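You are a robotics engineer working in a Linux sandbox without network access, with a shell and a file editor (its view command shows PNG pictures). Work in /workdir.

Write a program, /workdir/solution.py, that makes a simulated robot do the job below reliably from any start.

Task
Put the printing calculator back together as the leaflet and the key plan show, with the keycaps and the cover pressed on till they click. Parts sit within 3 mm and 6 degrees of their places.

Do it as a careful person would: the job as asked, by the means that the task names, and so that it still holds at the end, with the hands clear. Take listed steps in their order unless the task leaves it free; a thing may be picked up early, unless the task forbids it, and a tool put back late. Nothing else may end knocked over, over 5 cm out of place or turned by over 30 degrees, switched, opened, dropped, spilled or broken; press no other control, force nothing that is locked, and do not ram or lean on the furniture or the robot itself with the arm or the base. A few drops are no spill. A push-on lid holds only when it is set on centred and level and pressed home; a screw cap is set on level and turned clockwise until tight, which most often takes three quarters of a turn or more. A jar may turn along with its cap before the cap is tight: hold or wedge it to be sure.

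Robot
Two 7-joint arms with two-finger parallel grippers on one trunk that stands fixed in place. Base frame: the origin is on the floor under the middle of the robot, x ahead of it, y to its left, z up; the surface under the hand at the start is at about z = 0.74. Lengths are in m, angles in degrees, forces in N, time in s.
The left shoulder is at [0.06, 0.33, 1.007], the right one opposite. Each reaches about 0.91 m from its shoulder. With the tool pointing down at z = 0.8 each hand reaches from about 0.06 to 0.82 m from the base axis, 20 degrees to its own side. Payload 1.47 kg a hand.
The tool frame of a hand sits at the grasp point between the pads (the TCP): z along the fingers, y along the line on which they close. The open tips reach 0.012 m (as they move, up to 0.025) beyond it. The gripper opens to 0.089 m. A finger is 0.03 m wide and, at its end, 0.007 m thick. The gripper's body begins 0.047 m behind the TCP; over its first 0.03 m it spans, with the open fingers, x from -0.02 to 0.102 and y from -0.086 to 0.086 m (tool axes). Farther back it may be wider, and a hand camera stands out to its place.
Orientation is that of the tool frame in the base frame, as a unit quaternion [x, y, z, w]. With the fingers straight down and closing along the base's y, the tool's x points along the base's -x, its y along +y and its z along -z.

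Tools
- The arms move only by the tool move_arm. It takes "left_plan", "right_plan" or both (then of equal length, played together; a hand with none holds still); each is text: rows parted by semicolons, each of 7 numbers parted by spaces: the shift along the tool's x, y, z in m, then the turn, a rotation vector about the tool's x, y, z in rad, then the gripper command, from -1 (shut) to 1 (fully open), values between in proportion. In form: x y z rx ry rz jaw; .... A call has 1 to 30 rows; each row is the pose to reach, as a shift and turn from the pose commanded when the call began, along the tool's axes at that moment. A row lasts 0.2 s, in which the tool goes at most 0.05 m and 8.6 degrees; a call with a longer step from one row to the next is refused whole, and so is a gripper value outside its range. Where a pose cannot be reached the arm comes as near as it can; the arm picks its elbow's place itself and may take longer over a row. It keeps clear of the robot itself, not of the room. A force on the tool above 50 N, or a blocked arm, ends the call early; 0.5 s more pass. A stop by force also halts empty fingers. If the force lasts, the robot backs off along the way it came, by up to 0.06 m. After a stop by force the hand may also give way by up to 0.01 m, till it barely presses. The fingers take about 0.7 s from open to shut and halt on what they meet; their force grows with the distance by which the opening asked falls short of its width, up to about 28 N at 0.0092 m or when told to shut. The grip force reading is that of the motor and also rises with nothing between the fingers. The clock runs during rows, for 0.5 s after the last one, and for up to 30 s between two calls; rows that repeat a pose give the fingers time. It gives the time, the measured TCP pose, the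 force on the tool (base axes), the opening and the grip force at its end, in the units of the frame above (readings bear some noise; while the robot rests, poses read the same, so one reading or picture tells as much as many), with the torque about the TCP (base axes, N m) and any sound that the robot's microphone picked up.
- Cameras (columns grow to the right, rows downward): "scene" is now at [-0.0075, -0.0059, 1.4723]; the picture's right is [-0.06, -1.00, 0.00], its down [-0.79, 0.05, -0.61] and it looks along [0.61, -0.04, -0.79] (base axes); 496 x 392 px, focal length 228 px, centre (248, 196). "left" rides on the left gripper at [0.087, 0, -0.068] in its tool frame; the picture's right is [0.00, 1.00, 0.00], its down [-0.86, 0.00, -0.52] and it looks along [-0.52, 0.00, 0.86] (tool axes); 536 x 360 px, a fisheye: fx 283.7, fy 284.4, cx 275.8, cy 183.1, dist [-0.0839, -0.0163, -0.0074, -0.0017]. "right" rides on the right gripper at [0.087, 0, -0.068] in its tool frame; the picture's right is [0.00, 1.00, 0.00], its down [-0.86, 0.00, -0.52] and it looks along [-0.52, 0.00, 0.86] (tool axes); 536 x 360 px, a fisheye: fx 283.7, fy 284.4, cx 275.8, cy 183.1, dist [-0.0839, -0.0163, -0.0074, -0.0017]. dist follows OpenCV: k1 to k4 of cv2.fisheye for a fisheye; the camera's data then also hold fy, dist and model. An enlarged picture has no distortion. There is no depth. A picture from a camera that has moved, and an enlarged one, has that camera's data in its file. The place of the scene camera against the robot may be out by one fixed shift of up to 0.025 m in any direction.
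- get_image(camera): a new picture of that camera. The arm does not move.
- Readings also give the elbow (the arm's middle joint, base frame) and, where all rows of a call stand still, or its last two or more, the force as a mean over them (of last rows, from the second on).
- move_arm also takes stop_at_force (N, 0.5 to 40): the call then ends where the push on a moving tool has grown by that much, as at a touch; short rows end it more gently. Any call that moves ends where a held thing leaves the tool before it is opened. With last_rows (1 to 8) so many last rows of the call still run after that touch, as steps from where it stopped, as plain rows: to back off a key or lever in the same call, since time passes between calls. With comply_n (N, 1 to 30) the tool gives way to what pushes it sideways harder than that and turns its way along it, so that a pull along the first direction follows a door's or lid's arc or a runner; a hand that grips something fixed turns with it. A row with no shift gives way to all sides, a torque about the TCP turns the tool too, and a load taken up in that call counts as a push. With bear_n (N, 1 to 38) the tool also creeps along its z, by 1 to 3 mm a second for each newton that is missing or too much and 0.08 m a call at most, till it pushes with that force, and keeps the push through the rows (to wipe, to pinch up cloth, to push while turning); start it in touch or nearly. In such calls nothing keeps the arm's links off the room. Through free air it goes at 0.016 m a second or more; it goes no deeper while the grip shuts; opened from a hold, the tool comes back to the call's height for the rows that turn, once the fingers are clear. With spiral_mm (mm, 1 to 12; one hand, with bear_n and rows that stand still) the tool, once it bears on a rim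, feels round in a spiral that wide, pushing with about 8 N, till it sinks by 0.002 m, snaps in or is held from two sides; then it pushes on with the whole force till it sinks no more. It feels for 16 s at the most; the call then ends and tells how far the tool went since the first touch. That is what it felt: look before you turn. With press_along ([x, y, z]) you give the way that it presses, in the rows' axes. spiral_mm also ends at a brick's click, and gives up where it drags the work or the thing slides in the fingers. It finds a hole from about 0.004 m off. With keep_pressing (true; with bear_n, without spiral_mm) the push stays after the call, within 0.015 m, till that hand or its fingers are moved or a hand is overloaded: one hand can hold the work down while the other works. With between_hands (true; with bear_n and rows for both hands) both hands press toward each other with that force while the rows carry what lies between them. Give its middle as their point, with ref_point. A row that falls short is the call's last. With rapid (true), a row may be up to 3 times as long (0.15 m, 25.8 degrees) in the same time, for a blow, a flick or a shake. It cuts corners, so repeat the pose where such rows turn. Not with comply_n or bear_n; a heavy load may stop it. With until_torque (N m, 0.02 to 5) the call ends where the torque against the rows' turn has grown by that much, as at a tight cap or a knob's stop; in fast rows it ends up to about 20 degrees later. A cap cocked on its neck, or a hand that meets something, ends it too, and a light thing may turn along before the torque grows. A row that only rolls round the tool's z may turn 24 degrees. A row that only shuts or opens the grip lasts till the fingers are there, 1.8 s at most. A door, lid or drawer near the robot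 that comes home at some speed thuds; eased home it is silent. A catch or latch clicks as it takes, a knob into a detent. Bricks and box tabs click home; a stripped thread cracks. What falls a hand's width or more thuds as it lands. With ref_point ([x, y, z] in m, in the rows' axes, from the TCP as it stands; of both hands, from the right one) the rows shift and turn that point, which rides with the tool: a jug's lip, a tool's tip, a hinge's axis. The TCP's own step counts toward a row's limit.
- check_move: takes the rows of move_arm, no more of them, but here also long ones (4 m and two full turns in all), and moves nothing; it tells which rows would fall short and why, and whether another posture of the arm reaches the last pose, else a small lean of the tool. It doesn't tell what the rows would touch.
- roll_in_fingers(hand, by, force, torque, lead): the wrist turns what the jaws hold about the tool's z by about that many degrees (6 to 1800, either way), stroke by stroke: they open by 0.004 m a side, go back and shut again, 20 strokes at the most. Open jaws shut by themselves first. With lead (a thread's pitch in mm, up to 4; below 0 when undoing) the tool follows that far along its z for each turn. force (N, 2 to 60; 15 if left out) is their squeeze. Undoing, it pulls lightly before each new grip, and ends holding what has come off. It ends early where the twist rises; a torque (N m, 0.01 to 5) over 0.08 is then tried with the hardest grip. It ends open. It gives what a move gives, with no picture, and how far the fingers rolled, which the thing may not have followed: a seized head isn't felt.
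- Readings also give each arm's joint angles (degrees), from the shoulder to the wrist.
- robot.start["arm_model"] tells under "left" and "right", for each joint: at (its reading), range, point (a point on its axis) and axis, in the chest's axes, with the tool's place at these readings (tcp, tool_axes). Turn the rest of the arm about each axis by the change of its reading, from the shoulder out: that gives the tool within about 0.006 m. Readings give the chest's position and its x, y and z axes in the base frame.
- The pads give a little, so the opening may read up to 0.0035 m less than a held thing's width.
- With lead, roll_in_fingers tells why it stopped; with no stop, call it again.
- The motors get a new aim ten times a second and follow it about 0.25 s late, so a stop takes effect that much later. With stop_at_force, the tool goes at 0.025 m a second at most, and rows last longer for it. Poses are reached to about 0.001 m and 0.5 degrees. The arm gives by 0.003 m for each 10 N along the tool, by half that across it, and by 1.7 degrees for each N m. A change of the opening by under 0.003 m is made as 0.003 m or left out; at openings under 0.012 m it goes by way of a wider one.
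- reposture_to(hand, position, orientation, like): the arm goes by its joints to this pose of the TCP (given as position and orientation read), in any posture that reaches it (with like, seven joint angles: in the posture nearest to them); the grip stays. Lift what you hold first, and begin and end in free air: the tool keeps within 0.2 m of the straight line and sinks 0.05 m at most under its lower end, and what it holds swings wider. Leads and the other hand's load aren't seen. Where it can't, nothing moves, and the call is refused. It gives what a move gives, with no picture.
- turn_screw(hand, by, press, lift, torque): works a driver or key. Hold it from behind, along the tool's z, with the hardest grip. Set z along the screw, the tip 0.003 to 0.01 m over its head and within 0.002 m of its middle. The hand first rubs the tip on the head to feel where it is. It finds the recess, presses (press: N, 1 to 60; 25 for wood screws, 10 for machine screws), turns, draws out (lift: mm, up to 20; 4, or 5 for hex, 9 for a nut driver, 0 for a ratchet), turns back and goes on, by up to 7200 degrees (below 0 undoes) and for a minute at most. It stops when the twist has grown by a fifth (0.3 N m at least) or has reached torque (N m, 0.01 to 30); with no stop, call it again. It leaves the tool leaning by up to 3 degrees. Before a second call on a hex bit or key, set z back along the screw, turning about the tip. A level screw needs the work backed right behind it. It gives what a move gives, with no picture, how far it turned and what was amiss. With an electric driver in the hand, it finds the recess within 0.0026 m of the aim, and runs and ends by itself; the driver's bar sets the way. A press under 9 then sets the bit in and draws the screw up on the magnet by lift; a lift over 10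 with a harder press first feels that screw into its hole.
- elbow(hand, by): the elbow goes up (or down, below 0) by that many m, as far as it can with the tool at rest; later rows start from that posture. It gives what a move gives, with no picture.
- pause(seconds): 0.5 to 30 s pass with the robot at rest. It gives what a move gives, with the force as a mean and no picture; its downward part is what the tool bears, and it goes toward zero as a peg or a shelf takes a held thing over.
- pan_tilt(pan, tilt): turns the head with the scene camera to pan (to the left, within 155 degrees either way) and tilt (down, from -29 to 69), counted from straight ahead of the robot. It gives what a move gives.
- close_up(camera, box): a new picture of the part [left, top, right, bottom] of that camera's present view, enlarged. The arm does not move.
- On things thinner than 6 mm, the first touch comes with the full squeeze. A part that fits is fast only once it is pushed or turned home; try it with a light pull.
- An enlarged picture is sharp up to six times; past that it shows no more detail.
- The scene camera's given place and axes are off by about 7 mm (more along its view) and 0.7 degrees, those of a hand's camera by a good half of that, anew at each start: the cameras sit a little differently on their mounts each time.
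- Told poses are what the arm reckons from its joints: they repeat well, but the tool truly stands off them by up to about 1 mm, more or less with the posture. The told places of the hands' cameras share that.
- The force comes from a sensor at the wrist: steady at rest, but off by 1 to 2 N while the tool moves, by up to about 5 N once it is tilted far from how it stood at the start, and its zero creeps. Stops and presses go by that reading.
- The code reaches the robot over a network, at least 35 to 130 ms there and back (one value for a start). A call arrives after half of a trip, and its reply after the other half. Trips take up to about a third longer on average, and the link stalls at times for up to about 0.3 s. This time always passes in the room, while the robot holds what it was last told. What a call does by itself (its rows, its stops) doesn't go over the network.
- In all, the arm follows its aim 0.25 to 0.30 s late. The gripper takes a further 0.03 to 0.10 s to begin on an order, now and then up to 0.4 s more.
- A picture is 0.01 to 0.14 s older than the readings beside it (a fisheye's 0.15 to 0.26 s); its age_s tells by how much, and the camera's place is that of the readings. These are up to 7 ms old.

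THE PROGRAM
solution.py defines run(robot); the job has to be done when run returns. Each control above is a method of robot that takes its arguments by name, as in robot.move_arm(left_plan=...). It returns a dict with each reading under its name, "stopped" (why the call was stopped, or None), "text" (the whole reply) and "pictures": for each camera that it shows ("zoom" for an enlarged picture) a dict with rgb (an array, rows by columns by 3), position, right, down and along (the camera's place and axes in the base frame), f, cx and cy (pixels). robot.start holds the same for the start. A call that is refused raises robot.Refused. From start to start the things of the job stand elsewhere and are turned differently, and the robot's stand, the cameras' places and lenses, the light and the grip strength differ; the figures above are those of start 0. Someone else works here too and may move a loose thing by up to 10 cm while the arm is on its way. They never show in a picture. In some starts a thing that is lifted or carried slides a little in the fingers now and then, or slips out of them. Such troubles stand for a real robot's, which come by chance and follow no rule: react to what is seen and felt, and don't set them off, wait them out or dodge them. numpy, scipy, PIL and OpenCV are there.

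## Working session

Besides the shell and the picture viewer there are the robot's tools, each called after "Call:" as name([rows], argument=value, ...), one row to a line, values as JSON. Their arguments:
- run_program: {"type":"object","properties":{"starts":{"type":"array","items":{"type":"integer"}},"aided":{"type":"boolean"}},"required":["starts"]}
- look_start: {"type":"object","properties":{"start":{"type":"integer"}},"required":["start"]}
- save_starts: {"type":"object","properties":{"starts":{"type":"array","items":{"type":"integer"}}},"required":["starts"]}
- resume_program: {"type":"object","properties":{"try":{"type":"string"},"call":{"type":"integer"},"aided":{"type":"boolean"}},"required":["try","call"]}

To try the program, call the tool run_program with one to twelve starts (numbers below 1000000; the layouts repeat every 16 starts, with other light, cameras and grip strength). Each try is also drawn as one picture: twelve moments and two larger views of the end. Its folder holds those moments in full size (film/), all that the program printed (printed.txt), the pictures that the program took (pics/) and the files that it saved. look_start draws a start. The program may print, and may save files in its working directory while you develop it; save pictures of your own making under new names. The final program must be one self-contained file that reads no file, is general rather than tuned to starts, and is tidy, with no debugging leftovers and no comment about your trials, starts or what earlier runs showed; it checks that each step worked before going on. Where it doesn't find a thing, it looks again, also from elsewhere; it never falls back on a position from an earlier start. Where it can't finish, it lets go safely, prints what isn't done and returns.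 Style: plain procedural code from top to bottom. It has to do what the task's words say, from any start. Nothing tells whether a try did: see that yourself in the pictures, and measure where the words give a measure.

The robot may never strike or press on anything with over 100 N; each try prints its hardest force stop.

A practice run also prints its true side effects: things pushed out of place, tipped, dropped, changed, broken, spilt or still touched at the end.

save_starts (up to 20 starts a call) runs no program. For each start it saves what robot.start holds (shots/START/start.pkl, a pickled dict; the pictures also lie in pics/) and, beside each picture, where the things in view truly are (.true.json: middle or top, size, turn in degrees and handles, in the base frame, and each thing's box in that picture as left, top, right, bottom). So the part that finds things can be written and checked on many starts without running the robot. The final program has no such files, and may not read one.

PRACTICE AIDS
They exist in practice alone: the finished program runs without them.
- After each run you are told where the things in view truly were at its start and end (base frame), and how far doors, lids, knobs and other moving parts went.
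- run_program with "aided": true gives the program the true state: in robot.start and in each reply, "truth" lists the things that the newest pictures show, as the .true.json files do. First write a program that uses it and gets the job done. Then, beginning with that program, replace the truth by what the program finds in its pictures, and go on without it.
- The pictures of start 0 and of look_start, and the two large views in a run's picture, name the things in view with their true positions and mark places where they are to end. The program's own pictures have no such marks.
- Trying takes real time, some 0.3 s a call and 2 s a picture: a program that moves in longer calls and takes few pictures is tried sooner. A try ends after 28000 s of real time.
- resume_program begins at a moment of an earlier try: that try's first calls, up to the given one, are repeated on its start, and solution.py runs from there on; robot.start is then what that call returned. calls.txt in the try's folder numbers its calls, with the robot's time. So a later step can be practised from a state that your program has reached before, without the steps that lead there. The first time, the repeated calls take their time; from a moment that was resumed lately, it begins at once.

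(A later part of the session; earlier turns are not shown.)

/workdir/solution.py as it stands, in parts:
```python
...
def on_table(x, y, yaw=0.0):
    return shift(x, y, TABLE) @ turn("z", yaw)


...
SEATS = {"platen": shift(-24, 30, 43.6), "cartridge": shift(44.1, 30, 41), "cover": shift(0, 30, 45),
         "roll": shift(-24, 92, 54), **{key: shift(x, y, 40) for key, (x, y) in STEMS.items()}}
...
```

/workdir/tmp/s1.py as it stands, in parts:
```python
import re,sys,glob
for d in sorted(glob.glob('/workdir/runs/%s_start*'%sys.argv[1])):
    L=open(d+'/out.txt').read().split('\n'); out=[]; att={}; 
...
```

Call:
run_program(starts=[130,131,132,133,134,135,136,137,138,139])

```text
start 130: the program ran to its end; ended at 1014 s after 743 calls; force stops 0; side effects: none; picture: runs/035_start130/film.png
truly, at the start (base frame, m): printing calculator middle [0.602, -0.012, 0.765], turned -90.0 degrees; platen roller middle [0.732, -0.197, 0.748], turned -49.0 degrees; ink cartridge middle [0.775, 0.093, 0.751], turned -179.0 degrees; tally roll middle [0.633, -0.356, 0.766], turned -28.0 degrees; number keycap middle [0.469, 0.299, 0.747], turned 69.0 degrees; number keycap middle [0.626, 0.112, 0.747], turned -21.0 degrees; number keycap middle [0.594, 0.216, 0.747], turned 135.0 degrees; number keycap middle [0.68, 0.202, 0.747], turned 133.0 degrees; number keycap middle [0.542, 0.154, 0.747], turned -19.0 degrees; number keycap middle [0.543, 0.196, 0.747], turned -71.0 degrees; number keycap middle [0.806, 0.193, 0.747], turned 77.0 degrees; number keycap middle [0.697, 0.275, 0.747], turned 166.0 degrees; number keycap middle [0.808, 0.148, 0.747], turned 102.0 degrees; number keycap middle [0.696, 0.122, 0.747], turned 86.0 degrees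; number keycap middle [0.608, 0.263, 0.747], turned 89.0 degrees; number keycap middle [0.65, 0.347, 0.747], turned 19.0 degrees
truly, at the end (base frame, m): printing calculator middle [0.602, -0.012, 0.765], turned -90.0 degrees; platen roller middle [0.633, 0.013, 0.784], turned 90.0 degrees; ink cartridge middle [0.633, -0.056, 0.781], turned 91.0 degrees; tally roll middle [0.694, 0.012, 0.794], turned -90.0 degrees; number keycap middle [0.554, 0.019, 0.78], turned -90.0 degrees; number keycap middle [0.5, 0.019, 0.78], turned -90.0 degrees; number keycap middle [0.527, 0.046, 0.78], turned -91.0 degrees; number keycap middle [0.581, 0.019, 0.78], turned -90.0 degrees; number keycap middle [0.527, -0.008, 0.78], turned -91.0 degrees; number keycap middle [0.581, 0.046, 0.78], turned -90.0 degrees; number keycap middle [0.5, -0.008, 0.78], turned -90.0 degrees; number keycap middle [0.554, 0.046, 0.78], turned -90.0 degrees; number keycap middle [0.581, -0.008, 0.78], turned -90.0 degrees; number keycap middle [0.527, 0.019, 0.78], turned -90.0 degrees; number keycap middle [0.5, 0.046, 0.78], turned -91.0 degrees; number keycap middle [0.554, -0.008, 0.78], turned -88.0 degrees
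All parts are in their seats.

start 131: the program ran to its end; ended at 1368 s after 978 calls; force stops 0; side effects: none; picture: runs/035_start131/film.png
truly, at the start (base frame, m): printing calculator middle [0.647, 0.063, 0.765], turned -95.0 degrees; platen roller middle [0.5, -0.265, 0.748], turned -170.0 degrees; ink cartridge middle [0.76, 0.196, 0.751], turned -12.0 degrees; tally roll middle [0.498, -0.129, 0.764], turned -1.0 degrees; number keycap middle [0.55, 0.217, 0.747], turned 60.0 degrees; number keycap middle [0.808, 0.132, 0.747], turned 11.0 degrees; number keycap middle [0.526, 0.3, 0.747], turned 146.0 degrees; number keycap middle [0.658, 0.392, 0.747], turned -40.0 degrees; number keycap middle [0.503, 0.419, 0.747], turned -36.0 degrees; number keycap middle [0.653, 0.317, 0.747], turned 106.0 degrees; number keycap middle [0.583, 0.266, 0.747], turned -51.0 degrees; number keycap middle [0.663, 0.212, 0.747], turned 115.0 degrees; number keycap middle [0.519, -0.059, 0.747], turned -152.0 degrees; number keycap middle [0.488, 0.114, 0.747], turned 127.0 degrees; number keycap middle [0.739, 0.339, 0.747], turned -11.0 degrees; number keycap middle [0.592, 0.217, 0.747], turned -83.0 degrees
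truly, at the end (base frame, m): printing calculator middle [0.647, 0.063, 0.765], turned -95.0 degrees; platen roller middle [0.68, 0.086, 0.784], turned -95.0 degrees; ink cartridge middle [0.674, 0.017, 0.781], turned -95.0 degrees; tally roll middle [0.742, 0.08, 0.794], turned 85.0 degrees; number keycap middle [0.601, 0.098, 0.78], turned -96.0 degrees; number keycap middle [0.548, 0.103, 0.78], turned -95.0 degrees; number keycap middle [0.577, 0.127, 0.78], turned -95.0 degrees; number keycap middle [0.628, 0.096, 0.78], turned -94.0 degrees; number keycap middle [0.572, 0.074, 0.78], turned -95.0 degrees; number keycap middle [0.631, 0.123, 0.78], turned -94.0 degrees; number keycap middle [0.545, 0.076, 0.78], turned -95.0 degrees; number keycap middle [0.604, 0.125, 0.78], turned -95.0 degrees; number keycap middle [0.626, 0.069, 0.78], turned -95.0 degrees; number keycap middle [0.575, 0.1, 0.78], turned -95.0 degrees; number keycap middle [0.55, 0.13, 0.78], turned -92.0 degrees; number keycap middle [0.599, 0.071, 0.78], turned -95.0 degrees
All parts are in their seats.

start 132: the program ran to its end; ended at 1449 s after 1000 calls; force stops 0; side effects: none; picture: runs/035_start132/film.png
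truly, at the start (base frame, m): printing calculator middle [0.697, -0.073, 0.765], turned -89.0 degrees; platen roller middle [0.843, -0.266, 0.748], turned -59.0 degrees; ink cartridge middle [0.569, -0.207, 0.751], turned -154.0 degrees; tally roll middle [0.535, -0.294, 0.764], turned -19.0 degrees; number keycap middle [0.61, 0.164, 0.747], turned 162.0 degrees; number keycap middle [0.773, 0.072, 0.747], turned 70.0 degrees; number keycap middle [0.617, 0.108, 0.747], turned 87.0 degrees; number keycap middle [0.768, 0.295, 0.747], turned -78.0 degrees; number keycap middle [0.678, 0.351, 0.747], turned 67.0 degrees; number keycap middle [0.533, 0.047, 0.747], turned -6.0 degrees; number keycap middle [0.527, -0.007, 0.747], turned 19.0 degrees; number keycap middle [0.866, 0.111, 0.747], turned -114.0 degrees; number keycap middle [0.687, 0.082, 0.747], turned -103.0 degrees; number keycap middle [0.671, 0.146, 0.747], turned 57.0 degrees; number keycap middle [0.624, 0.22, 0.747], turned 170.0 degrees; number keycap middle [0.706, 0.302, 0.747], turned 132.0 degrees
truly, at the end (base frame, m): printing calculator middle [0.697, -0.073, 0.765], turned -89.0 degrees; platen roller middle [0.728, -0.047, 0.784], turned 90.0 degrees; ink cartridge middle [0.728, -0.116, 0.781], turned -90.0 degrees; tally roll middle [0.788, -0.048, 0.794], turned -89.0 degrees; number keycap middle [0.649, -0.042, 0.78], turned -89.0 degrees; number keycap middle [0.773, 0.072, 0.747], turned 70.0 degrees; number keycap middle [0.621, -0.015, 0.78], turned -89.0 degrees; number keycap middle [0.676, -0.042, 0.78], turned -89.0 degrees; number keycap middle [0.216, -0.046, 0.055], turned -29.0 degrees; number keycap middle [0.675, -0.015, 0.78], turned -89.0 degrees; number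 keycap middle [0.527, -0.007, 0.747], turned 19.0 degrees; number keycap middle [0.648, -0.015, 0.78], turned -89.0 degrees; number keycap middle [0.676, -0.069, 0.78], turned -89.0 degrees; number keycap middle [0.622, -0.042, 0.78], turned -89.0 degrees; number keycap middle [0.624, 0.22, 0.747], turned 170.0 degrees; number keycap middle [0.649, -0.069, 0.78], turned -91.0 degrees
Not fitted: 3, 0, 00, .

start 133: the program ran to its end; ended at 1009 s after 763 calls; force stops 0; side effects: none; picture: runs/035_start133/film.png
truly, at the start (base frame, m): printing calculator middle [0.585, -0.103, 0.765], turned -92.0 degrees; platen roller middle [0.398, -0.011, 0.748], turned 83.0 degrees; ink cartridge middle [0.504, -0.501, 0.751], turned -139.0 degrees; tally roll middle [0.591, -0.25, 0.764], turned -27.0 degrees; number keycap middle [0.537, 0.032, 0.747], turned 138.0 degrees; number keycap middle [0.53, 0.111, 0.747], turned 172.0 degrees; number keycap middle [0.486, 0.048, 0.747], turned 28.0 degrees; number keycap middle [0.398, 0.339, 0.747], turned -19.0 degrees; number keycap middle [0.659, 0.114, 0.747], turned -121.0 degrees; number keycap middle [0.416, 0.146, 0.747], turned -137.0 degrees; number keycap middle [0.533, 0.244, 0.747], turned 177.0 degrees; number keycap middle [0.456, 0.24, 0.747], turned -42.0 degrees; number keycap middle [0.412, -0.096, 0.747], turned -127.0 degrees; number keycap middle [0.672, 0.281, 0.747], turned 141.0 degrees; number keycap middle [0.672, 0.185, 0.747], turned -132.0 degrees; number keycap middle [0.374, 0.082, 0.747], turned 160.0 degrees
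truly, at the end (base frame, m): printing calculator middle [0.565, -0.08, 0.765], turned -96.0 degrees; platen roller middle [0.598, -0.058, 0.784], turned 84.0 degrees; ink cartridge middle [0.592, -0.127, 0.781], turned -96.0 degrees; tally roll middle [0.66, -0.065, 0.794], turned -96.0 degrees; number keycap middle [0.52, -0.045, 0.78], turned -95.0 degrees; number keycap middle [0.466, -0.039, 0.78], turned -95.0 degrees; number keycap middle [0.496, -0.015, 0.78], turned -95.0 degrees; number keycap middle [0.547, -0.047, 0.78], turned -97.0 degrees; number keycap middle [0.49, -0.069, 0.78], turned -96.0 degrees; number keycap middle [0.55, -0.02, 0.78], turned -96.0 degrees; number keycap middle [0.464, -0.066, 0.78], turned -96.0 degrees; number keycap middle [0.523, -0.018, 0.78], turned -96.0 degrees; number keycap middle [0.544, -0.074, 0.78], turned -96.0 degrees; number keycap middle [0.493, -0.042, 0.78], turned -95.0 degrees; number keycap middle [0.469, -0.012, 0.78], turned -96.0 degrees; number keycap middle [0.517, -0.071, 0.78], turned -96.0 degrees
All parts are in their seats.

start 134: the program ran to its end; ended at 1303 s after 915 calls; force stops 0; side effects: none; picture: runs/035_start134/film.png
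truly, at the start (base frame, m): printing calculator middle [0.807, -0.027, 0.765], turned 179.0 degrees; platen roller middle [0.75, -0.319, 0.748], turned -136.0 degrees; ink cartridge middle [0.803, -0.209, 0.751], turned -71.0 degrees; tally roll middle [0.544, -0.225, 0.764], turned 20.0 degrees; number keycap middle [0.648, 0.143, 0.747], turned 106.0 degrees; number keycap middle [0.636, -0.121, 0.747], turned 89.0 degrees; number keycap middle [0.611, 0.233, 0.747], turned -1.0 degrees; number keycap middle [0.589, 0.056, 0.747], turned -100.0 degrees; number keycap middle [0.773, 0.276, 0.747], turned -112.0 degrees; number keycap middle [0.522, 0.299, 0.747], turned 82.0 degrees; number keycap middle [0.56, 0.211, 0.747], turned 145.0 degrees; number keycap middle [0.582, 0.01, 0.747], turned -80.0 degrees; number keycap middle [0.665, -0.173, 0.747], turned -99.0 degrees; number keycap middle [0.677, -0.007, 0.747], turned 147.0 degrees; number keycap middle [0.662, 0.083, 0.747], turned -148.0 degrees; number keycap middle [0.661, 0.19, 0.747], turned 159.0 degrees
truly, at the end (base frame, m): printing calculator middle [0.657, -0.033, 0.765], turned 174.0 degrees; platen roller middle [0.679, -0.066, 0.784], turned 174.0 degrees; ink cartridge middle [0.61, -0.059, 0.781], turned -5.0 degrees; tally roll middle [0.671, -0.128, 0.794], turned 174.0 degrees; number keycap middle [0.692, 0.012, 0.78], turned 174.0 degrees; number keycap middle [0.698, 0.066, 0.78], turned 174.0 degrees; number keycap middle [0.722, 0.036, 0.78], turned 174.0 degrees; number keycap middle [0.69, -0.015, 0.78], turned 174.0 degrees; number keycap middle [0.668, 0.042, 0.78], turned 174.0 degrees; number keycap middle [0.716, -0.018, 0.78], turned 174.0 degrees; number keycap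 middle [0.671, 0.068, 0.78], turned 174.0 degrees; number keycap middle [0.719, 0.009, 0.78], turned 174.0 degrees; number keycap middle [0.663, -0.012, 0.78], turned 174.0 degrees; number keycap middle [0.695, 0.039, 0.78], turned 174.0 degrees; number keycap middle [0.725, 0.063, 0.78], turned 174.0 degrees; number keycap middle [0.666, 0.015, 0.78], turned 174.0 degrees
All parts are in their seats.

start 135: the program ran to its end; ended at 913 s after 717 calls; force stops 0; side effects: none; picture: runs/035_start135/film.png
truly, at the start (base frame, m): printing calculator middle [0.515, -0.059, 0.765], turned -94.0 degrees; platen roller middle [0.696, -0.147, 0.748], turned -122.0 degrees; ink cartridge middle [0.592, -0.205, 0.751], turned 81.0 degrees; tally roll middle [0.712, -0.306, 0.764], turned 167.0 degrees; number keycap middle [0.463, 0.064, 0.747], turned 62.0 degrees; number keycap middle [0.507, 0.066, 0.747], turned -137.0 degrees; number keycap middle [0.625, 0.212, 0.747], turned 132.0 degrees; number keycap middle [0.566, 0.234, 0.747], turned -42.0 degrees; number keycap middle [0.705, -0.024, 0.747], turned -104.0 degrees; number keycap middle [0.529, 0.183, 0.747], turned 172.0 degrees; number keycap middle [0.575, 0.179, 0.747], turned 155.0 degrees; number keycap middle [0.557, 0.071, 0.747], turned 71.0 degrees; number keycap middle [0.356, -0.064, 0.747], turned 130.0 degrees; number keycap middle [0.458, 0.287, 0.747], turned -84.0 degrees; number keycap middle [0.619, 0.321, 0.747], turned -28.0 degrees; number keycap middle [0.419, 0.113, 0.747], turned -147.0 degrees
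truly, at the end (base frame, m): printing calculator middle [0.515, -0.059, 0.765], turned -94.0 degrees; platen roller middle [0.548, -0.036, 0.784], turned -94.0 degrees; ink cartridge middle [0.543, -0.105, 0.781], turned 86.0 degrees; tally roll middle [0.61, -0.042, 0.794], turned 86.0 degrees; number keycap middle [0.47, -0.025, 0.78], turned -94.0 degrees; number keycap middle [0.416, -0.021, 0.78], turned -94.0 degrees; number keycap middle [0.445, 0.004, 0.78], turned -94.0 degrees; number keycap middle [0.497, -0.027, 0.78], turned -94.0 degrees; number keycap middle [0.441, -0.05, 0.78], turned -94.0 degrees; number keycap middle [0.499, 0.0, 0.78], turned -94.0 degrees; number keycap middle [0.414, -0.048, 0.78], turned -95.0 degrees; number keycap middle [0.472, 0.002, 0.78], turned -95.0 degrees; number keycap middle [0.495, -0.054, 0.78], turned -94.0 degrees; number keycap middle [0.443, -0.023, 0.78], turned -94.0 degrees; number keycap middle [0.418, 0.006, 0.78], turned -94.0 degrees; number keycap middle [0.468, -0.052, 0.78], turned -94.0 degrees
All parts are in their seats.

start 136: the program ran to its end; ended at 1010 s after 765 calls; force stops 0; side effects: none; picture: runs/035_start136/film.png
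truly, at the start (base frame, m): printing calculator middle [0.556, -0.075, 0.765], turned -92.0 degrees; platen roller middle [0.503, -0.423, 0.75], turned 105.0 degrees; ink cartridge middle [0.403, -0.341, 0.751], turned -148.0 degrees; tally roll middle [0.445, -0.234, 0.766], turned 163.0 degrees; number keycap middle [0.41, 0.298, 0.747], turned 148.0 degrees; number keycap middle [0.529, 0.081, 0.747], turned -136.0 degrees; number keycap middle [0.653, 0.071, 0.747], turned -164.0 degrees; number keycap middle [0.522, 0.281, 0.747], turned -146.0 degrees; number keycap middle [0.479, 0.22, 0.747], turned 127.0 degrees; number keycap middle [0.618, 0.25, 0.747], turned 68.0 degrees; number keycap middle [0.564, 0.161, 0.747], turned 44.0 degrees; number keycap middle [0.589, 0.389, 0.747], turned 41.0 degrees; number keycap middle [0.611, 0.138, 0.747], turned -82.0 degrees; number keycap middle [0.378, -0.042, 0.747], turned -148.0 degrees; number keycap middle [0.58, 0.282, 0.747], turned 82.0 degrees; number keycap middle [0.385, 0.025, 0.747], turned -43.0 degrees
truly, at the end (base frame, m): printing calculator middle [0.556, -0.075, 0.765], turned -92.0 degrees; platen roller middle [0.588, -0.05, 0.784], turned -92.0 degrees; ink cartridge middle [0.585, -0.12, 0.781], turned -92.0 degrees; tally roll middle [0.65, -0.055, 0.794], turned 88.0 degrees; number keycap middle [0.509, -0.042, 0.78], turned -92.0 degrees; number keycap middle [0.455, -0.04, 0.78], turned -92.0 degrees; number keycap middle [0.483, -0.014, 0.78], turned -92.0 degrees; number keycap middle [0.536, -0.043, 0.78], turned -93.0 degrees; number keycap middle [0.481, -0.068, 0.78], turned -92.0 degrees; number keycap middle [0.537, -0.016, 0.78], turned -93.0 degrees; number keycap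 middle [0.454, -0.067, 0.78], turned -92.0 degrees; number keycap middle [0.51, -0.015, 0.78], turned -92.0 degrees; number keycap middle [0.535, -0.07, 0.78], turned -91.0 degrees; number keycap middle [0.482, -0.041, 0.78], turned -92.0 degrees; number keycap middle [0.456, -0.013, 0.78], turned -93.0 degrees; number keycap middle [0.508, -0.069, 0.78], turned -92.0 degrees
All parts are in their seats.

start 137: the program ran to its end; ended at 1006 s after 781 calls; force stops 0; side effects: none; picture: runs/035_start137/film.png
truly, at the start (base frame, m): printing calculator middle [0.484, -0.017, 0.765], turned -82.0 degrees; platen roller middle [0.324, -0.079, 0.748], turned -92.0 degrees; ink cartridge middle [0.527, -0.305, 0.751], turned 119.0 degrees; tally roll middle [0.674, -0.121, 0.764], turned -102.0 degrees; number keycap middle [0.503, 0.215, 0.747], turned -123.0 degrees; number keycap middle [0.324, 0.071, 0.747], turned 38.0 degrees; number keycap middle [0.654, 0.158, 0.747], turned -108.0 degrees; number keycap middle [0.335, 0.117, 0.747], turned -56.0 degrees; number keycap middle [0.394, 0.171, 0.747], turned 104.0 degrees; number keycap middle [0.454, 0.232, 0.747], turned -93.0 degrees; number keycap middle [0.517, 0.396, 0.747], turned 147.0 degrees; number keycap middle [0.427, 0.326, 0.747], turned 98.0 degrees; number keycap middle [0.507, 0.175, 0.747], turned 155.0 degrees; number keycap middle [0.392, 0.13, 0.747], turned -52.0 degrees; number keycap middle [0.567, 0.226, 0.747], turned -162.0 degrees; number keycap middle [0.651, 0.291, 0.747], turned 160.0 degrees
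truly, at the end (base frame, m): printing calculator middle [0.484, -0.017, 0.765], turned -82.0 degrees; platen roller middle [0.512, 0.013, 0.784], turned -82.0 degrees; ink cartridge middle [0.522, -0.057, 0.781], turned -82.0 degrees; tally roll middle [0.574, 0.02, 0.794], turned -82.0 degrees; number keycap middle [0.433, 0.007, 0.78], turned -82.0 degrees; number keycap middle [0.379, 0.0, 0.78], turned -82.0 degrees; number keycap middle [0.402, 0.03, 0.78], turned -82.0 degrees; number keycap middle [0.459, 0.011, 0.78], turned -82.0 degrees; number keycap middle [0.409, -0.023, 0.78], turned -83.0 degrees; number keycap middle [0.456, 0.038, 0.78], turned -83.0 degrees; number keycap middle [0.383, -0.027, 0.78], turned -82.0 degrees; number keycap middle [0.429, 0.034, 0.78], turned -81.0 degrees; number keycap middle [0.463, -0.016, 0.78], turned -83.0 degrees; number keycap middle [0.406, 0.003, 0.78], turned -82.0 degrees; number keycap middle [0.375, 0.027, 0.78], turned -83.0 degrees; number keycap middle [0.436, -0.02, 0.78], turned -84.0 degrees
All parts are in their seats.

start 138: the program ran to its end; ended at 1032 s after 738 calls; force stops 0; side effects: none; picture: runs/035_start138/film.png
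truly, at the start (base frame, m): printing calculator middle [0.53, -0.151, 0.765], turned 89.0 degrees; platen roller middle [0.343, -0.376, 0.748], turned -32.0 degrees; ink cartridge middle [0.522, -0.513, 0.751], turned 124.0 degrees; tally roll middle [0.447, -0.455, 0.767], turned -103.0 degrees; number keycap middle [0.507, 0.164, 0.747], turned -165.0 degrees; number keycap middle [0.495, 0.102, 0.747], turned -91.0 degrees; number keycap middle [0.651, 0.001, 0.747], turned -94.0 degrees; number keycap middle [0.532, 0.009, 0.747], turned 157.0 degrees; number keycap middle [0.423, -0.023, 0.747], turned -164.0 degrees; number keycap middle [0.547, 0.071, 0.747], turned -25.0 degrees; number keycap middle [0.68, 0.097, 0.747], turned 26.0 degrees; number keycap middle [0.346, -0.155, 0.747], turned -125.0 degrees; number keycap middle [0.414, 0.021, 0.747], turned 162.0 degrees; number keycap middle [0.46, 0.273, 0.747], turned -129.0 degrees; number keycap middle [0.442, 0.202, 0.747], turned -173.0 degrees; number keycap middle [0.652, 0.168, 0.747], turned 170.0 degrees
truly, at the end (base frame, m): printing calculator middle [0.53, -0.151, 0.765], turned 89.0 degrees; platen roller middle [0.499, -0.173, 0.784], turned 89.0 degrees; ink cartridge middle [0.499, -0.106, 0.781], turned -91.0 degrees; tally roll middle [0.436, -0.174, 0.794], turned -90.0 degrees; number keycap middle [0.578, -0.183, 0.78], turned 90.0 degrees; number keycap middle [0.632, -0.183, 0.78], turned 89.0 degrees; number keycap middle [0.604, -0.21, 0.78], turned 89.0 degrees; number keycap middle [0.551, -0.182, 0.78], turned 89.0 degrees; number keycap middle [0.605, -0.156, 0.78], turned 89.0 degrees; number keycap middle [0.55, -0.209, 0.78], turned 89.0 degrees; number keycap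 middle [0.632, -0.156, 0.78], turned 89.0 degrees; number keycap middle [0.577, -0.21, 0.78], turned 90.0 degrees; number keycap middle [0.551, -0.155, 0.78], turned 89.0 degrees; number keycap middle [0.605, -0.183, 0.78], turned 91.0 degrees; number keycap middle [0.631, -0.21, 0.78], turned 88.0 degrees; number keycap middle [0.578, -0.156, 0.78], turned 89.0 degrees
All parts are in their seats.

start 139: the program ran to its end; ended at 1077 s after 798 calls; force stops 0; side effects: none; picture: runs/035_start139/film.png
truly, at the start (base frame, m): printing calculator middle [0.595, -0.05, 0.765], turned -90.0 degrees; platen roller middle [0.405, -0.366, 0.748], turned -62.0 degrees; ink cartridge middle [0.761, -0.196, 0.751], turned 87.0 degrees; tally roll middle [0.474, -0.182, 0.764], turned -5.0 degrees; number keycap middle [0.662, 0.296, 0.747], turned -5.0 degrees; number keycap middle [0.598, 0.257, 0.747], turned -72.0 degrees; number keycap middle [0.666, 0.193, 0.747], turned -13.0 degrees; number keycap middle [0.471, 0.091, 0.747], turned -60.0 degrees; number keycap middle [0.535, 0.16, 0.747], turned -103.0 degrees; number keycap middle [0.431, -0.058, 0.747], turned -120.0 degrees; number keycap middle [0.448, 0.148, 0.747], turned 173.0 degrees; number keycap middle [0.613, 0.072, 0.747], turned 80.0 degrees; number keycap middle [0.559, 0.305, 0.747], turned 8.0 degrees; number keycap middle [0.751, 0.011, 0.747], turned 146.0 degrees; number keycap middle [0.428, -0.007, 0.747], turned -99.0 degrees; number keycap middle [0.485, 0.249, 0.747], turned 179.0 degrees
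truly, at the end (base frame, m): printing calculator middle [0.595, -0.05, 0.765], turned -90.0 degrees; ink cartridge middle [0.626, -0.094, 0.781], turned 90.0 degrees; tally roll middle [0.688, -0.026, 0.794], turned -90.0 degrees; number keycap middle [0.547, -0.019, 0.78], turned -90.0 degrees; number keycap middle [0.493, -0.019, 0.78], turned -89.0 degrees; number keycap middle [0.52, 0.008, 0.78], turned -91.0 degrees; number keycap middle [0.574, -0.019, 0.78], turned -90.0 degrees; number keycap middle [0.52, -0.046, 0.78], turned -90.0 degrees; number keycap middle [0.574, 0.008, 0.78], turned -90.0 degrees; number keycap middle [0.493, -0.046, 0.78], turned -90.0 degrees; number keycap middle [0.547, 0.008, 0.78], turned -90.0 degrees; number keycap middle [0.574, -0.046, 0.78], turned -89.0 degrees; number keycap middle [0.52, -0.019, 0.78], turned -90.0 degrees; number keycap middle [0.493, 0.008, 0.78], turned -90.0 degrees; number keycap middle [0.547, -0.046, 0.78], turned -90.0 degrees; printer cover middle [0.626, -0.05, 0.785], turned -90.0 degrees
All parts are in their seats.
```

```bash
cd /workdir && ls runs/035_start132 && ls runs/035_start132/film && cat runs/035_start132/printed.txt | tail -5; head -3 runs/035_start132/calls.txt | cut -c1-250; grep -nE "left the tool|thud|stopped" runs/035_start132/calls.txt | cut -c1-220 | tail -12
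```

```text
calls.txt
film
film.png
pics
printed.txt
solution.py
00_0s.png
01_47s.png
02_98s.png
03_145s.png
04_231s.png
05_336s.png
06_542s.png
07_669s.png
08_806s.png
09_981s.png
10_1224s.png
11_1449s.png
Not fitted: 3, 0, 00, .
1 1.6 s reposture_to
2 3.4 s reposture_to
3 4.5 s move_arm
```

View /workdir/runs/035_start132/film.png

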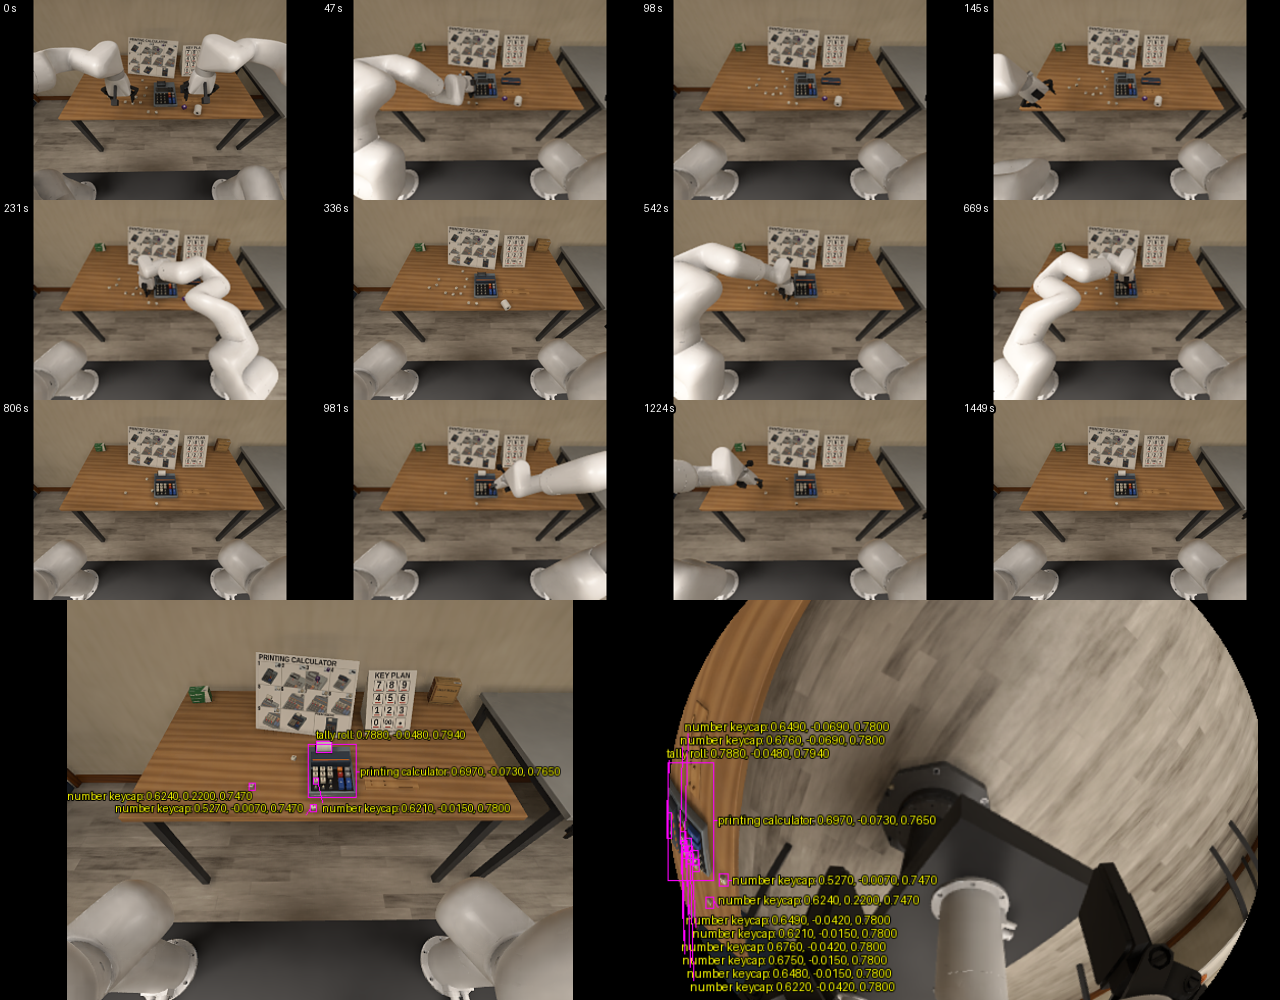

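```bash
cd /workdir && awk '$2>755 && $2<812' runs/035_start132/calls.txt | tr '\n' '|' | cut -c1-2500; echo; ls runs/035_start132/pics | wc -l; ls runs/035_start132/pics | head -4; python - <<'EOF'
import json,glob
fs=sorted(glob.glob('/workdir/runs/035_start132/pics/*.json'))
print(open(fs[100]).read()[:600])
EOF
```

```text
572 756.0 s move_arm|573 757.2 s move_arm|574 757.2 s close_up|575 758.4 s move_arm|576 759.8 s move_arm|577 759.8 s close_up|578 760.2 s close_up|579 761.5 s move_arm|580 762.7 s move_arm|581 762.7 s close_up|582 764.2 s move_arm|583 767.5 s move_arm|584 768.7 s move_arm|585 771.8 s move_arm|586 773.0 s move_arm|587 774.5 s move_arm|588 775.9 s move_arm|589 777.4 s move_arm|590 779.3 s reposture_to|591 781.2 s reposture_to|592 783.1 s move_arm|593 783.2 s close_up|594 784.8 s move_arm|595 787.0 s move_arm|596 788.3 s move_arm|597 789.2 s move_arm|598 792.0 s move_arm|599 793.6 s move_arm|600 795.5 s reposture_to|601 797.0 s reposture_to|602 799.0 s reposture_to|603 801.1 s reposture_to|604 802.7 s reposture_to|605 804.6 s move_arm|606 805.7 s pan_tilt|607 805.7 s get_image|608 805.8 s close_up|609 805.8 s close_up|610 805.9 s close_up|611 805.9 s close_up|612 806.0 s close_up|613 806.0 s close_up|614 810.7 s reposture_to|

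532
000_left.json
000_left.png
000_right.json
000_right.png
{"position": [0.8432, -0.0468, 0.9332], "right": [0.0127, -0.9999, 0.0046], "down": [-0.9806, -0.0116, 0.1957], "along": [-0.1956, -0.0069, -0.9806], "f": 472.5, "cx": 248.8, "cy": 96.4, "age_s": 0.178}
```

```bash
cd /workdir && cat > tmp/s2.py <<'EOF'
import re,glob,numpy as np
rows=[]
for f in sorted(glob.glob('/workdir/runs/0[23]*/out.txt')):
    L=open(f).read().split('\n')
    if any('DROPPED' in l for l in L): continue
    name=None
    for i,l in enumerate(L):
        m=re.match(r'===== (\S+) (\d+)',l)
        if m: name=m.group(1)
        if '!!STOP' in l and 'left the tool' in l:
            hand='left' if 'left hand' in l else 'right'
            v=re.findall(r'\[([-\d.]+), ([-\d.]+), ([-\d.]+)\]',l)
            if len(v)<2: continue
            p=np.array(v[0 if hand=='left' else 1],float)*1000
            found=None
            for k in L[i+1:]:
                m=re.match(r'===== (\S+) (\d+)',k)
                if m and m.group(1)!=name: break
                m=re.match(r'\s+located (\S+) \d share ([\d.]+) \[\s*([-\d.]+)\s+([-\d.]+)\s+([-\d.]+)',k)
                if m and float(m.group(2))>.65: found=np.array(m.groups()[2:],float)
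                if k.strip().startswith('plan ') and found is not None: break
            rows.append((f.split('/')[-2],name,l.split()[1],p,found))
for r,n,c,p,q in rows:
    print(r,n,c[:4],'h %d'%(p[2]-740),p[:2].round().astype(int),'->', None if q is None else (q.round().astype(int).tolist(),int(np.linalg.norm((q-p)[:2]))))
print(len(rows),len(glob.glob('/workdir/runs/0[23]*/out.txt')))
EOF
python tmp/s2.py
```

```text
021_start59 9 repo h 159 [568 153] -> ([589, 180, 748], 34)
022_start70 None repo h 172 [683 127] -> ([685, 82, 748], 45)
022_start70 6 repo h 161 [670 133] -> ([654, 221, 749], 89)
022_start70 1 move h 159 [611 232] -> ([595, 145, 749], 87)
022_start70 2 repo h 162 [703  91] -> ([708, 104, 748], 13)
025_start78 platen repo h 162 [627 -70] -> ([639, -39, 778], 32)
029_start83 0 repo h 168 [622 178] -> ([545, 185, 747], 76)
029_start88 7 repo h 160 [559  26] -> ([511, 35, 748], 48)
030_start102 None move h 83 [540 140] -> ([773, 276, 748], 269)
030_start93 9 repo h 160 [574 117] -> ([602, 119, 749], 27)
030_start99 7 move h 76 [ 500 -120] -> ([507, -123, 749], 7)
034_start125 7 move h 160 [662 -28] -> ([650, -31, 748], 12)
034_start125 3 repo h 168 [489 154] -> ([464, 191, 749], 43)
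034_start128 2 repo h 161 [525 172] -> ([514, 196, 748], 25)
14 100
```

```bash
cd /workdir; ls dev
```

```text
cam0.py
dbg.py
e1.py
e2.py
e3.py
e4.py
e5.py
e6.py
e7.py
models.py
vis.py
x20.py
x21.py
x22.py
x23.py
x24.py
x25.py
x26.py
xlib.py
```

```bash
cd /workdir && cat > tmp/chk.py <<'EOF'
import sys,numpy as np
exec(open('/workdir/solution.py').read())
KEYS='5 00 1 8 3 7 . 4 9 2 0 6'.split()
for line in open(sys.argv[1]):
    n,calc,big,caps=line.strip().split('|')
    x,y,a=map(float,calc.split()); C=on_table(x,y,a)
    items=[(w.split()[0],*map(float,w.split()[1:])) for w in big.split(',')]+[(k,*map(float,w.split()[:2]),780,float(w.split()[2])) for k,w in zip(KEYS,caps.split(','))]
    res=[]
    for name,x,y,z,b in items:
        per=180 if name in('platen','cartridge','roll') else 360
        res.append((np.linalg.norm((C@SEATS[name])[:3,3]-(x,y,z)),abs((b-a+per/2)%per-per/2),name))
    print(n,len(res),'worst mm %.1f (%s)'%max(res)[::2],' worst deg %.0f'%max(r[1] for r in res))
EOF
cat > tmp/t035.txt <<'EOF'
130|602 -12 -90|platen 633 13 784 90,cartridge 633 -56 781 91,roll 694 12 794 -90|554 19 -90,500 19 -90,527 46 -91,581 19 -90,527 -8 -91,581 46 -90,500 -8 -90,554 46 -90,581 -8 -90,527 19 -90,500 46 -91,554 -8 -88
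131|647 63 -95|platen 680 86 784 -95,cartridge 674 17 781 -95,roll 742 80 794 85|601 98 -96,548 103 -95,577 127 -95,628 96 -94,572 74 -95,631 123 -94,545 76 -95,604 125 -95,626 69 -95,575 100 -95,550 130 -92,599 71 -95
133|565 -80 -96|platen 598 -58 784 84,cartridge 592 -127 781 -96,roll 660 -65 794 -96|520 -45 -95,466 -39 -95,496 -15 -95,547 -47 -97,490 -69 -96,550 -20 -96,464 -66 -96,523 -18 -96,544 -74 -96,493 -42 -95,469 -12 -96,517 -71 -96
134|657 -33 174|platen 679 -66 784 174,cartridge 610 -59 781 -5,roll 671 -128 794 174|692 12 174,698 66 174,722 36 174,690 -15 174,668 42 174,716 -18 174,671 68 174,719 9 174,663 -12 174,695 39 174,725 63 174,666 15 174
135|515 -59 -94|platen 548 -36 784 -94,cartridge 543 -105 781 86,roll 610 -42 794 86|470 -25 -94,416 -21 -94,445 4 -94,497 -27 -94,441 -50 -94,499 0 -94,414 -48 -95,472 2 -95,495 -54 -94,443 -23 -94,418 6 -94,468 -52 -94
136|556 -75 -92|platen 588 -50 784 -92,cartridge 585 -120 781 -92,roll 650 -55 794 88|509 -42 -92,455 -40 -92,483 -14 -92,536 -43 -93,481 -68 -92,537 -16 -93,454 -67 -92,510 -15 -92,535 -70 -91,482 -41 -92,456 -13 -93,508 -69 -92
137|484 -17 -82|platen 512 13 784 -82,cartridge 522 -57 781 -82,roll 574 20 794 -82|433 7 -82,379 0 -82,402 30 -82,459 11 -82,409 -23 -83,456 38 -83,383 -27 -82,429 34 -81,463 -16 -83,406 3 -82,375 27 -83,436 -20 -84
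138|530 -151 89|platen 499 -173 784 89,cartridge 499 -106 781 -91,roll 436 -174 794 -90|578 -183 90,632 -183 89,604 -210 89,551 -182 89,605 -156 89,550 -209 89,632 -156 89,577 -210 90,551 -155 89,605 -183 91,631 -210 88,578 -156 89
139|595 -50 -90|cover 626 -50 785 -90,cartridge 626 -94 781 90,roll 688 -26 794 -90|547 -19 -90,493 -19 -89,520 8 -91,574 -19 -90,520 -46 -90,574 8 -90,493 -46 -90,547 8 -90,574 -46 -89,520 -19 -90,493 8 -90,547 -46 -90
EOF
python tmp/chk.py tmp/t035.txt
cat > tmp/ends.py <<'EOF'
import sys,glob,cv2,numpy as np
ims=[]
for d in sorted(glob.glob('/workdir/runs/%s_start*'%sys.argv[1])):
    fs=sorted(glob.glob(d+'/pics/*_zoom.png'),key=lambda f:int(f.split('/')[-1].split('_')[0]))
    im=cv2.imread(fs[-2]); k=min(400/im.shape[1],330/im.shape[0]); im=cv2.resize(im,None,fx=k,fy=k,interpolation=cv2.INTER_AREA)
    t=np.zeros((330,400,3),np.uint8); t[:im.shape[0],:im.shape[1]]=im; cv2.putText(t,d.split('start')[1],(4,20),0,.7,(0,255,255),2); ims.append(t)
ims+=[np.zeros_like(ims[0])]*(-len(ims)%4)
cv2.imwrite('/workdir/tmp/a.png',np.vstack([np.hstack(ims[i:i+4]) for i in range(0,len(ims),4)]))
EOF
python tmp/ends.py 035
```

```text
130 15 worst mm 1.5 (platen)  worst deg 2
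131 15 worst mm 2.0 (platen)  worst deg 3
133 15 worst mm 1.8 (cartridge)  worst deg 1
134 15 worst mm 1.6 (.)  worst deg 1
135 15 worst mm 2.3 (7)  worst deg 1
136 15 worst mm 2.4 (platen)  worst deg 1
137 15 worst mm 2.7 (platen)  worst deg 2
138 15 worst mm 1.8 (cartridge)  worst deg 2
139 15 worst mm 1.4 (0)  worst deg 1
```

View /workdir/tmp/a.png

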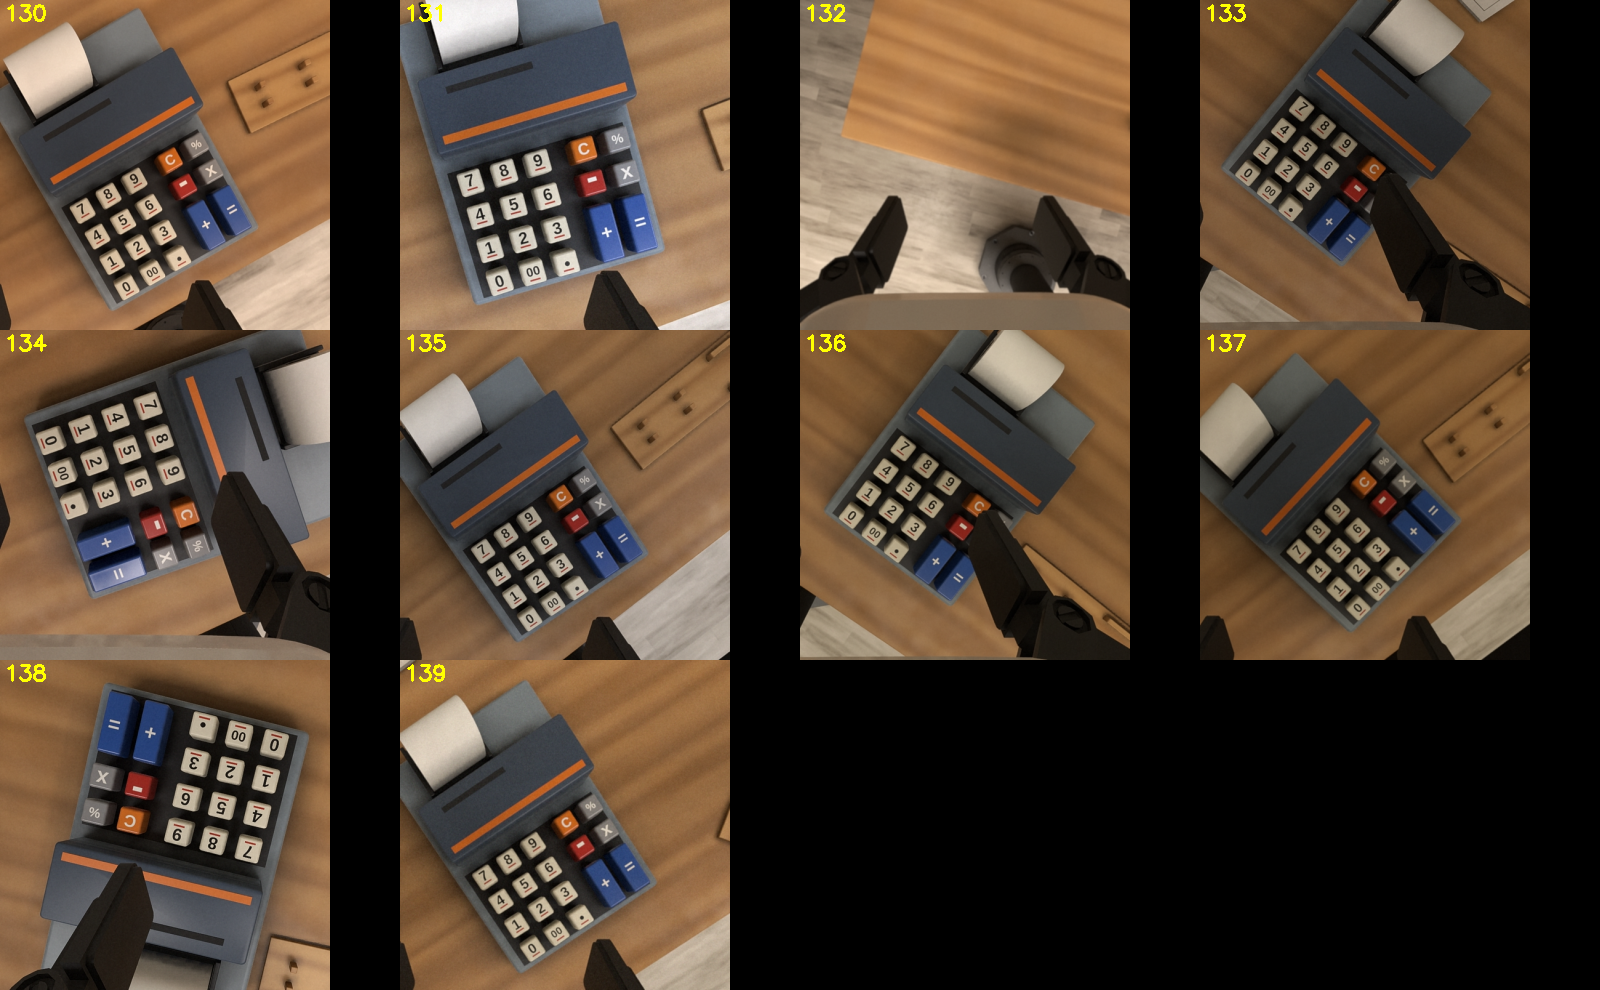

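```bash
cd /workdir && sed -i 's/C=on_table(x,y,a)/C=on_table(x,y,a)@shift(y=1)/' tmp/chk.py && python tmp/chk.py tmp/t035.txt; cmp solution.py old/final2.py && echo same
```

```text
130 15 worst mm 1.1 (platen)  worst deg 2
131 15 worst mm 1.8 (platen)  worst deg 3
133 15 worst mm 1.5 (platen)  worst deg 1
134 15 worst mm 1.5 (platen)  worst deg 1
135 15 worst mm 1.3 (7)  worst deg 1
136 15 worst mm 2.1 (platen)  worst deg 1
137 15 worst mm 2.1 (platen)  worst deg 2
138 15 worst mm 1.6 (platen)  worst deg 2
139 15 worst mm 0.4 (0)  worst deg 1
same
```

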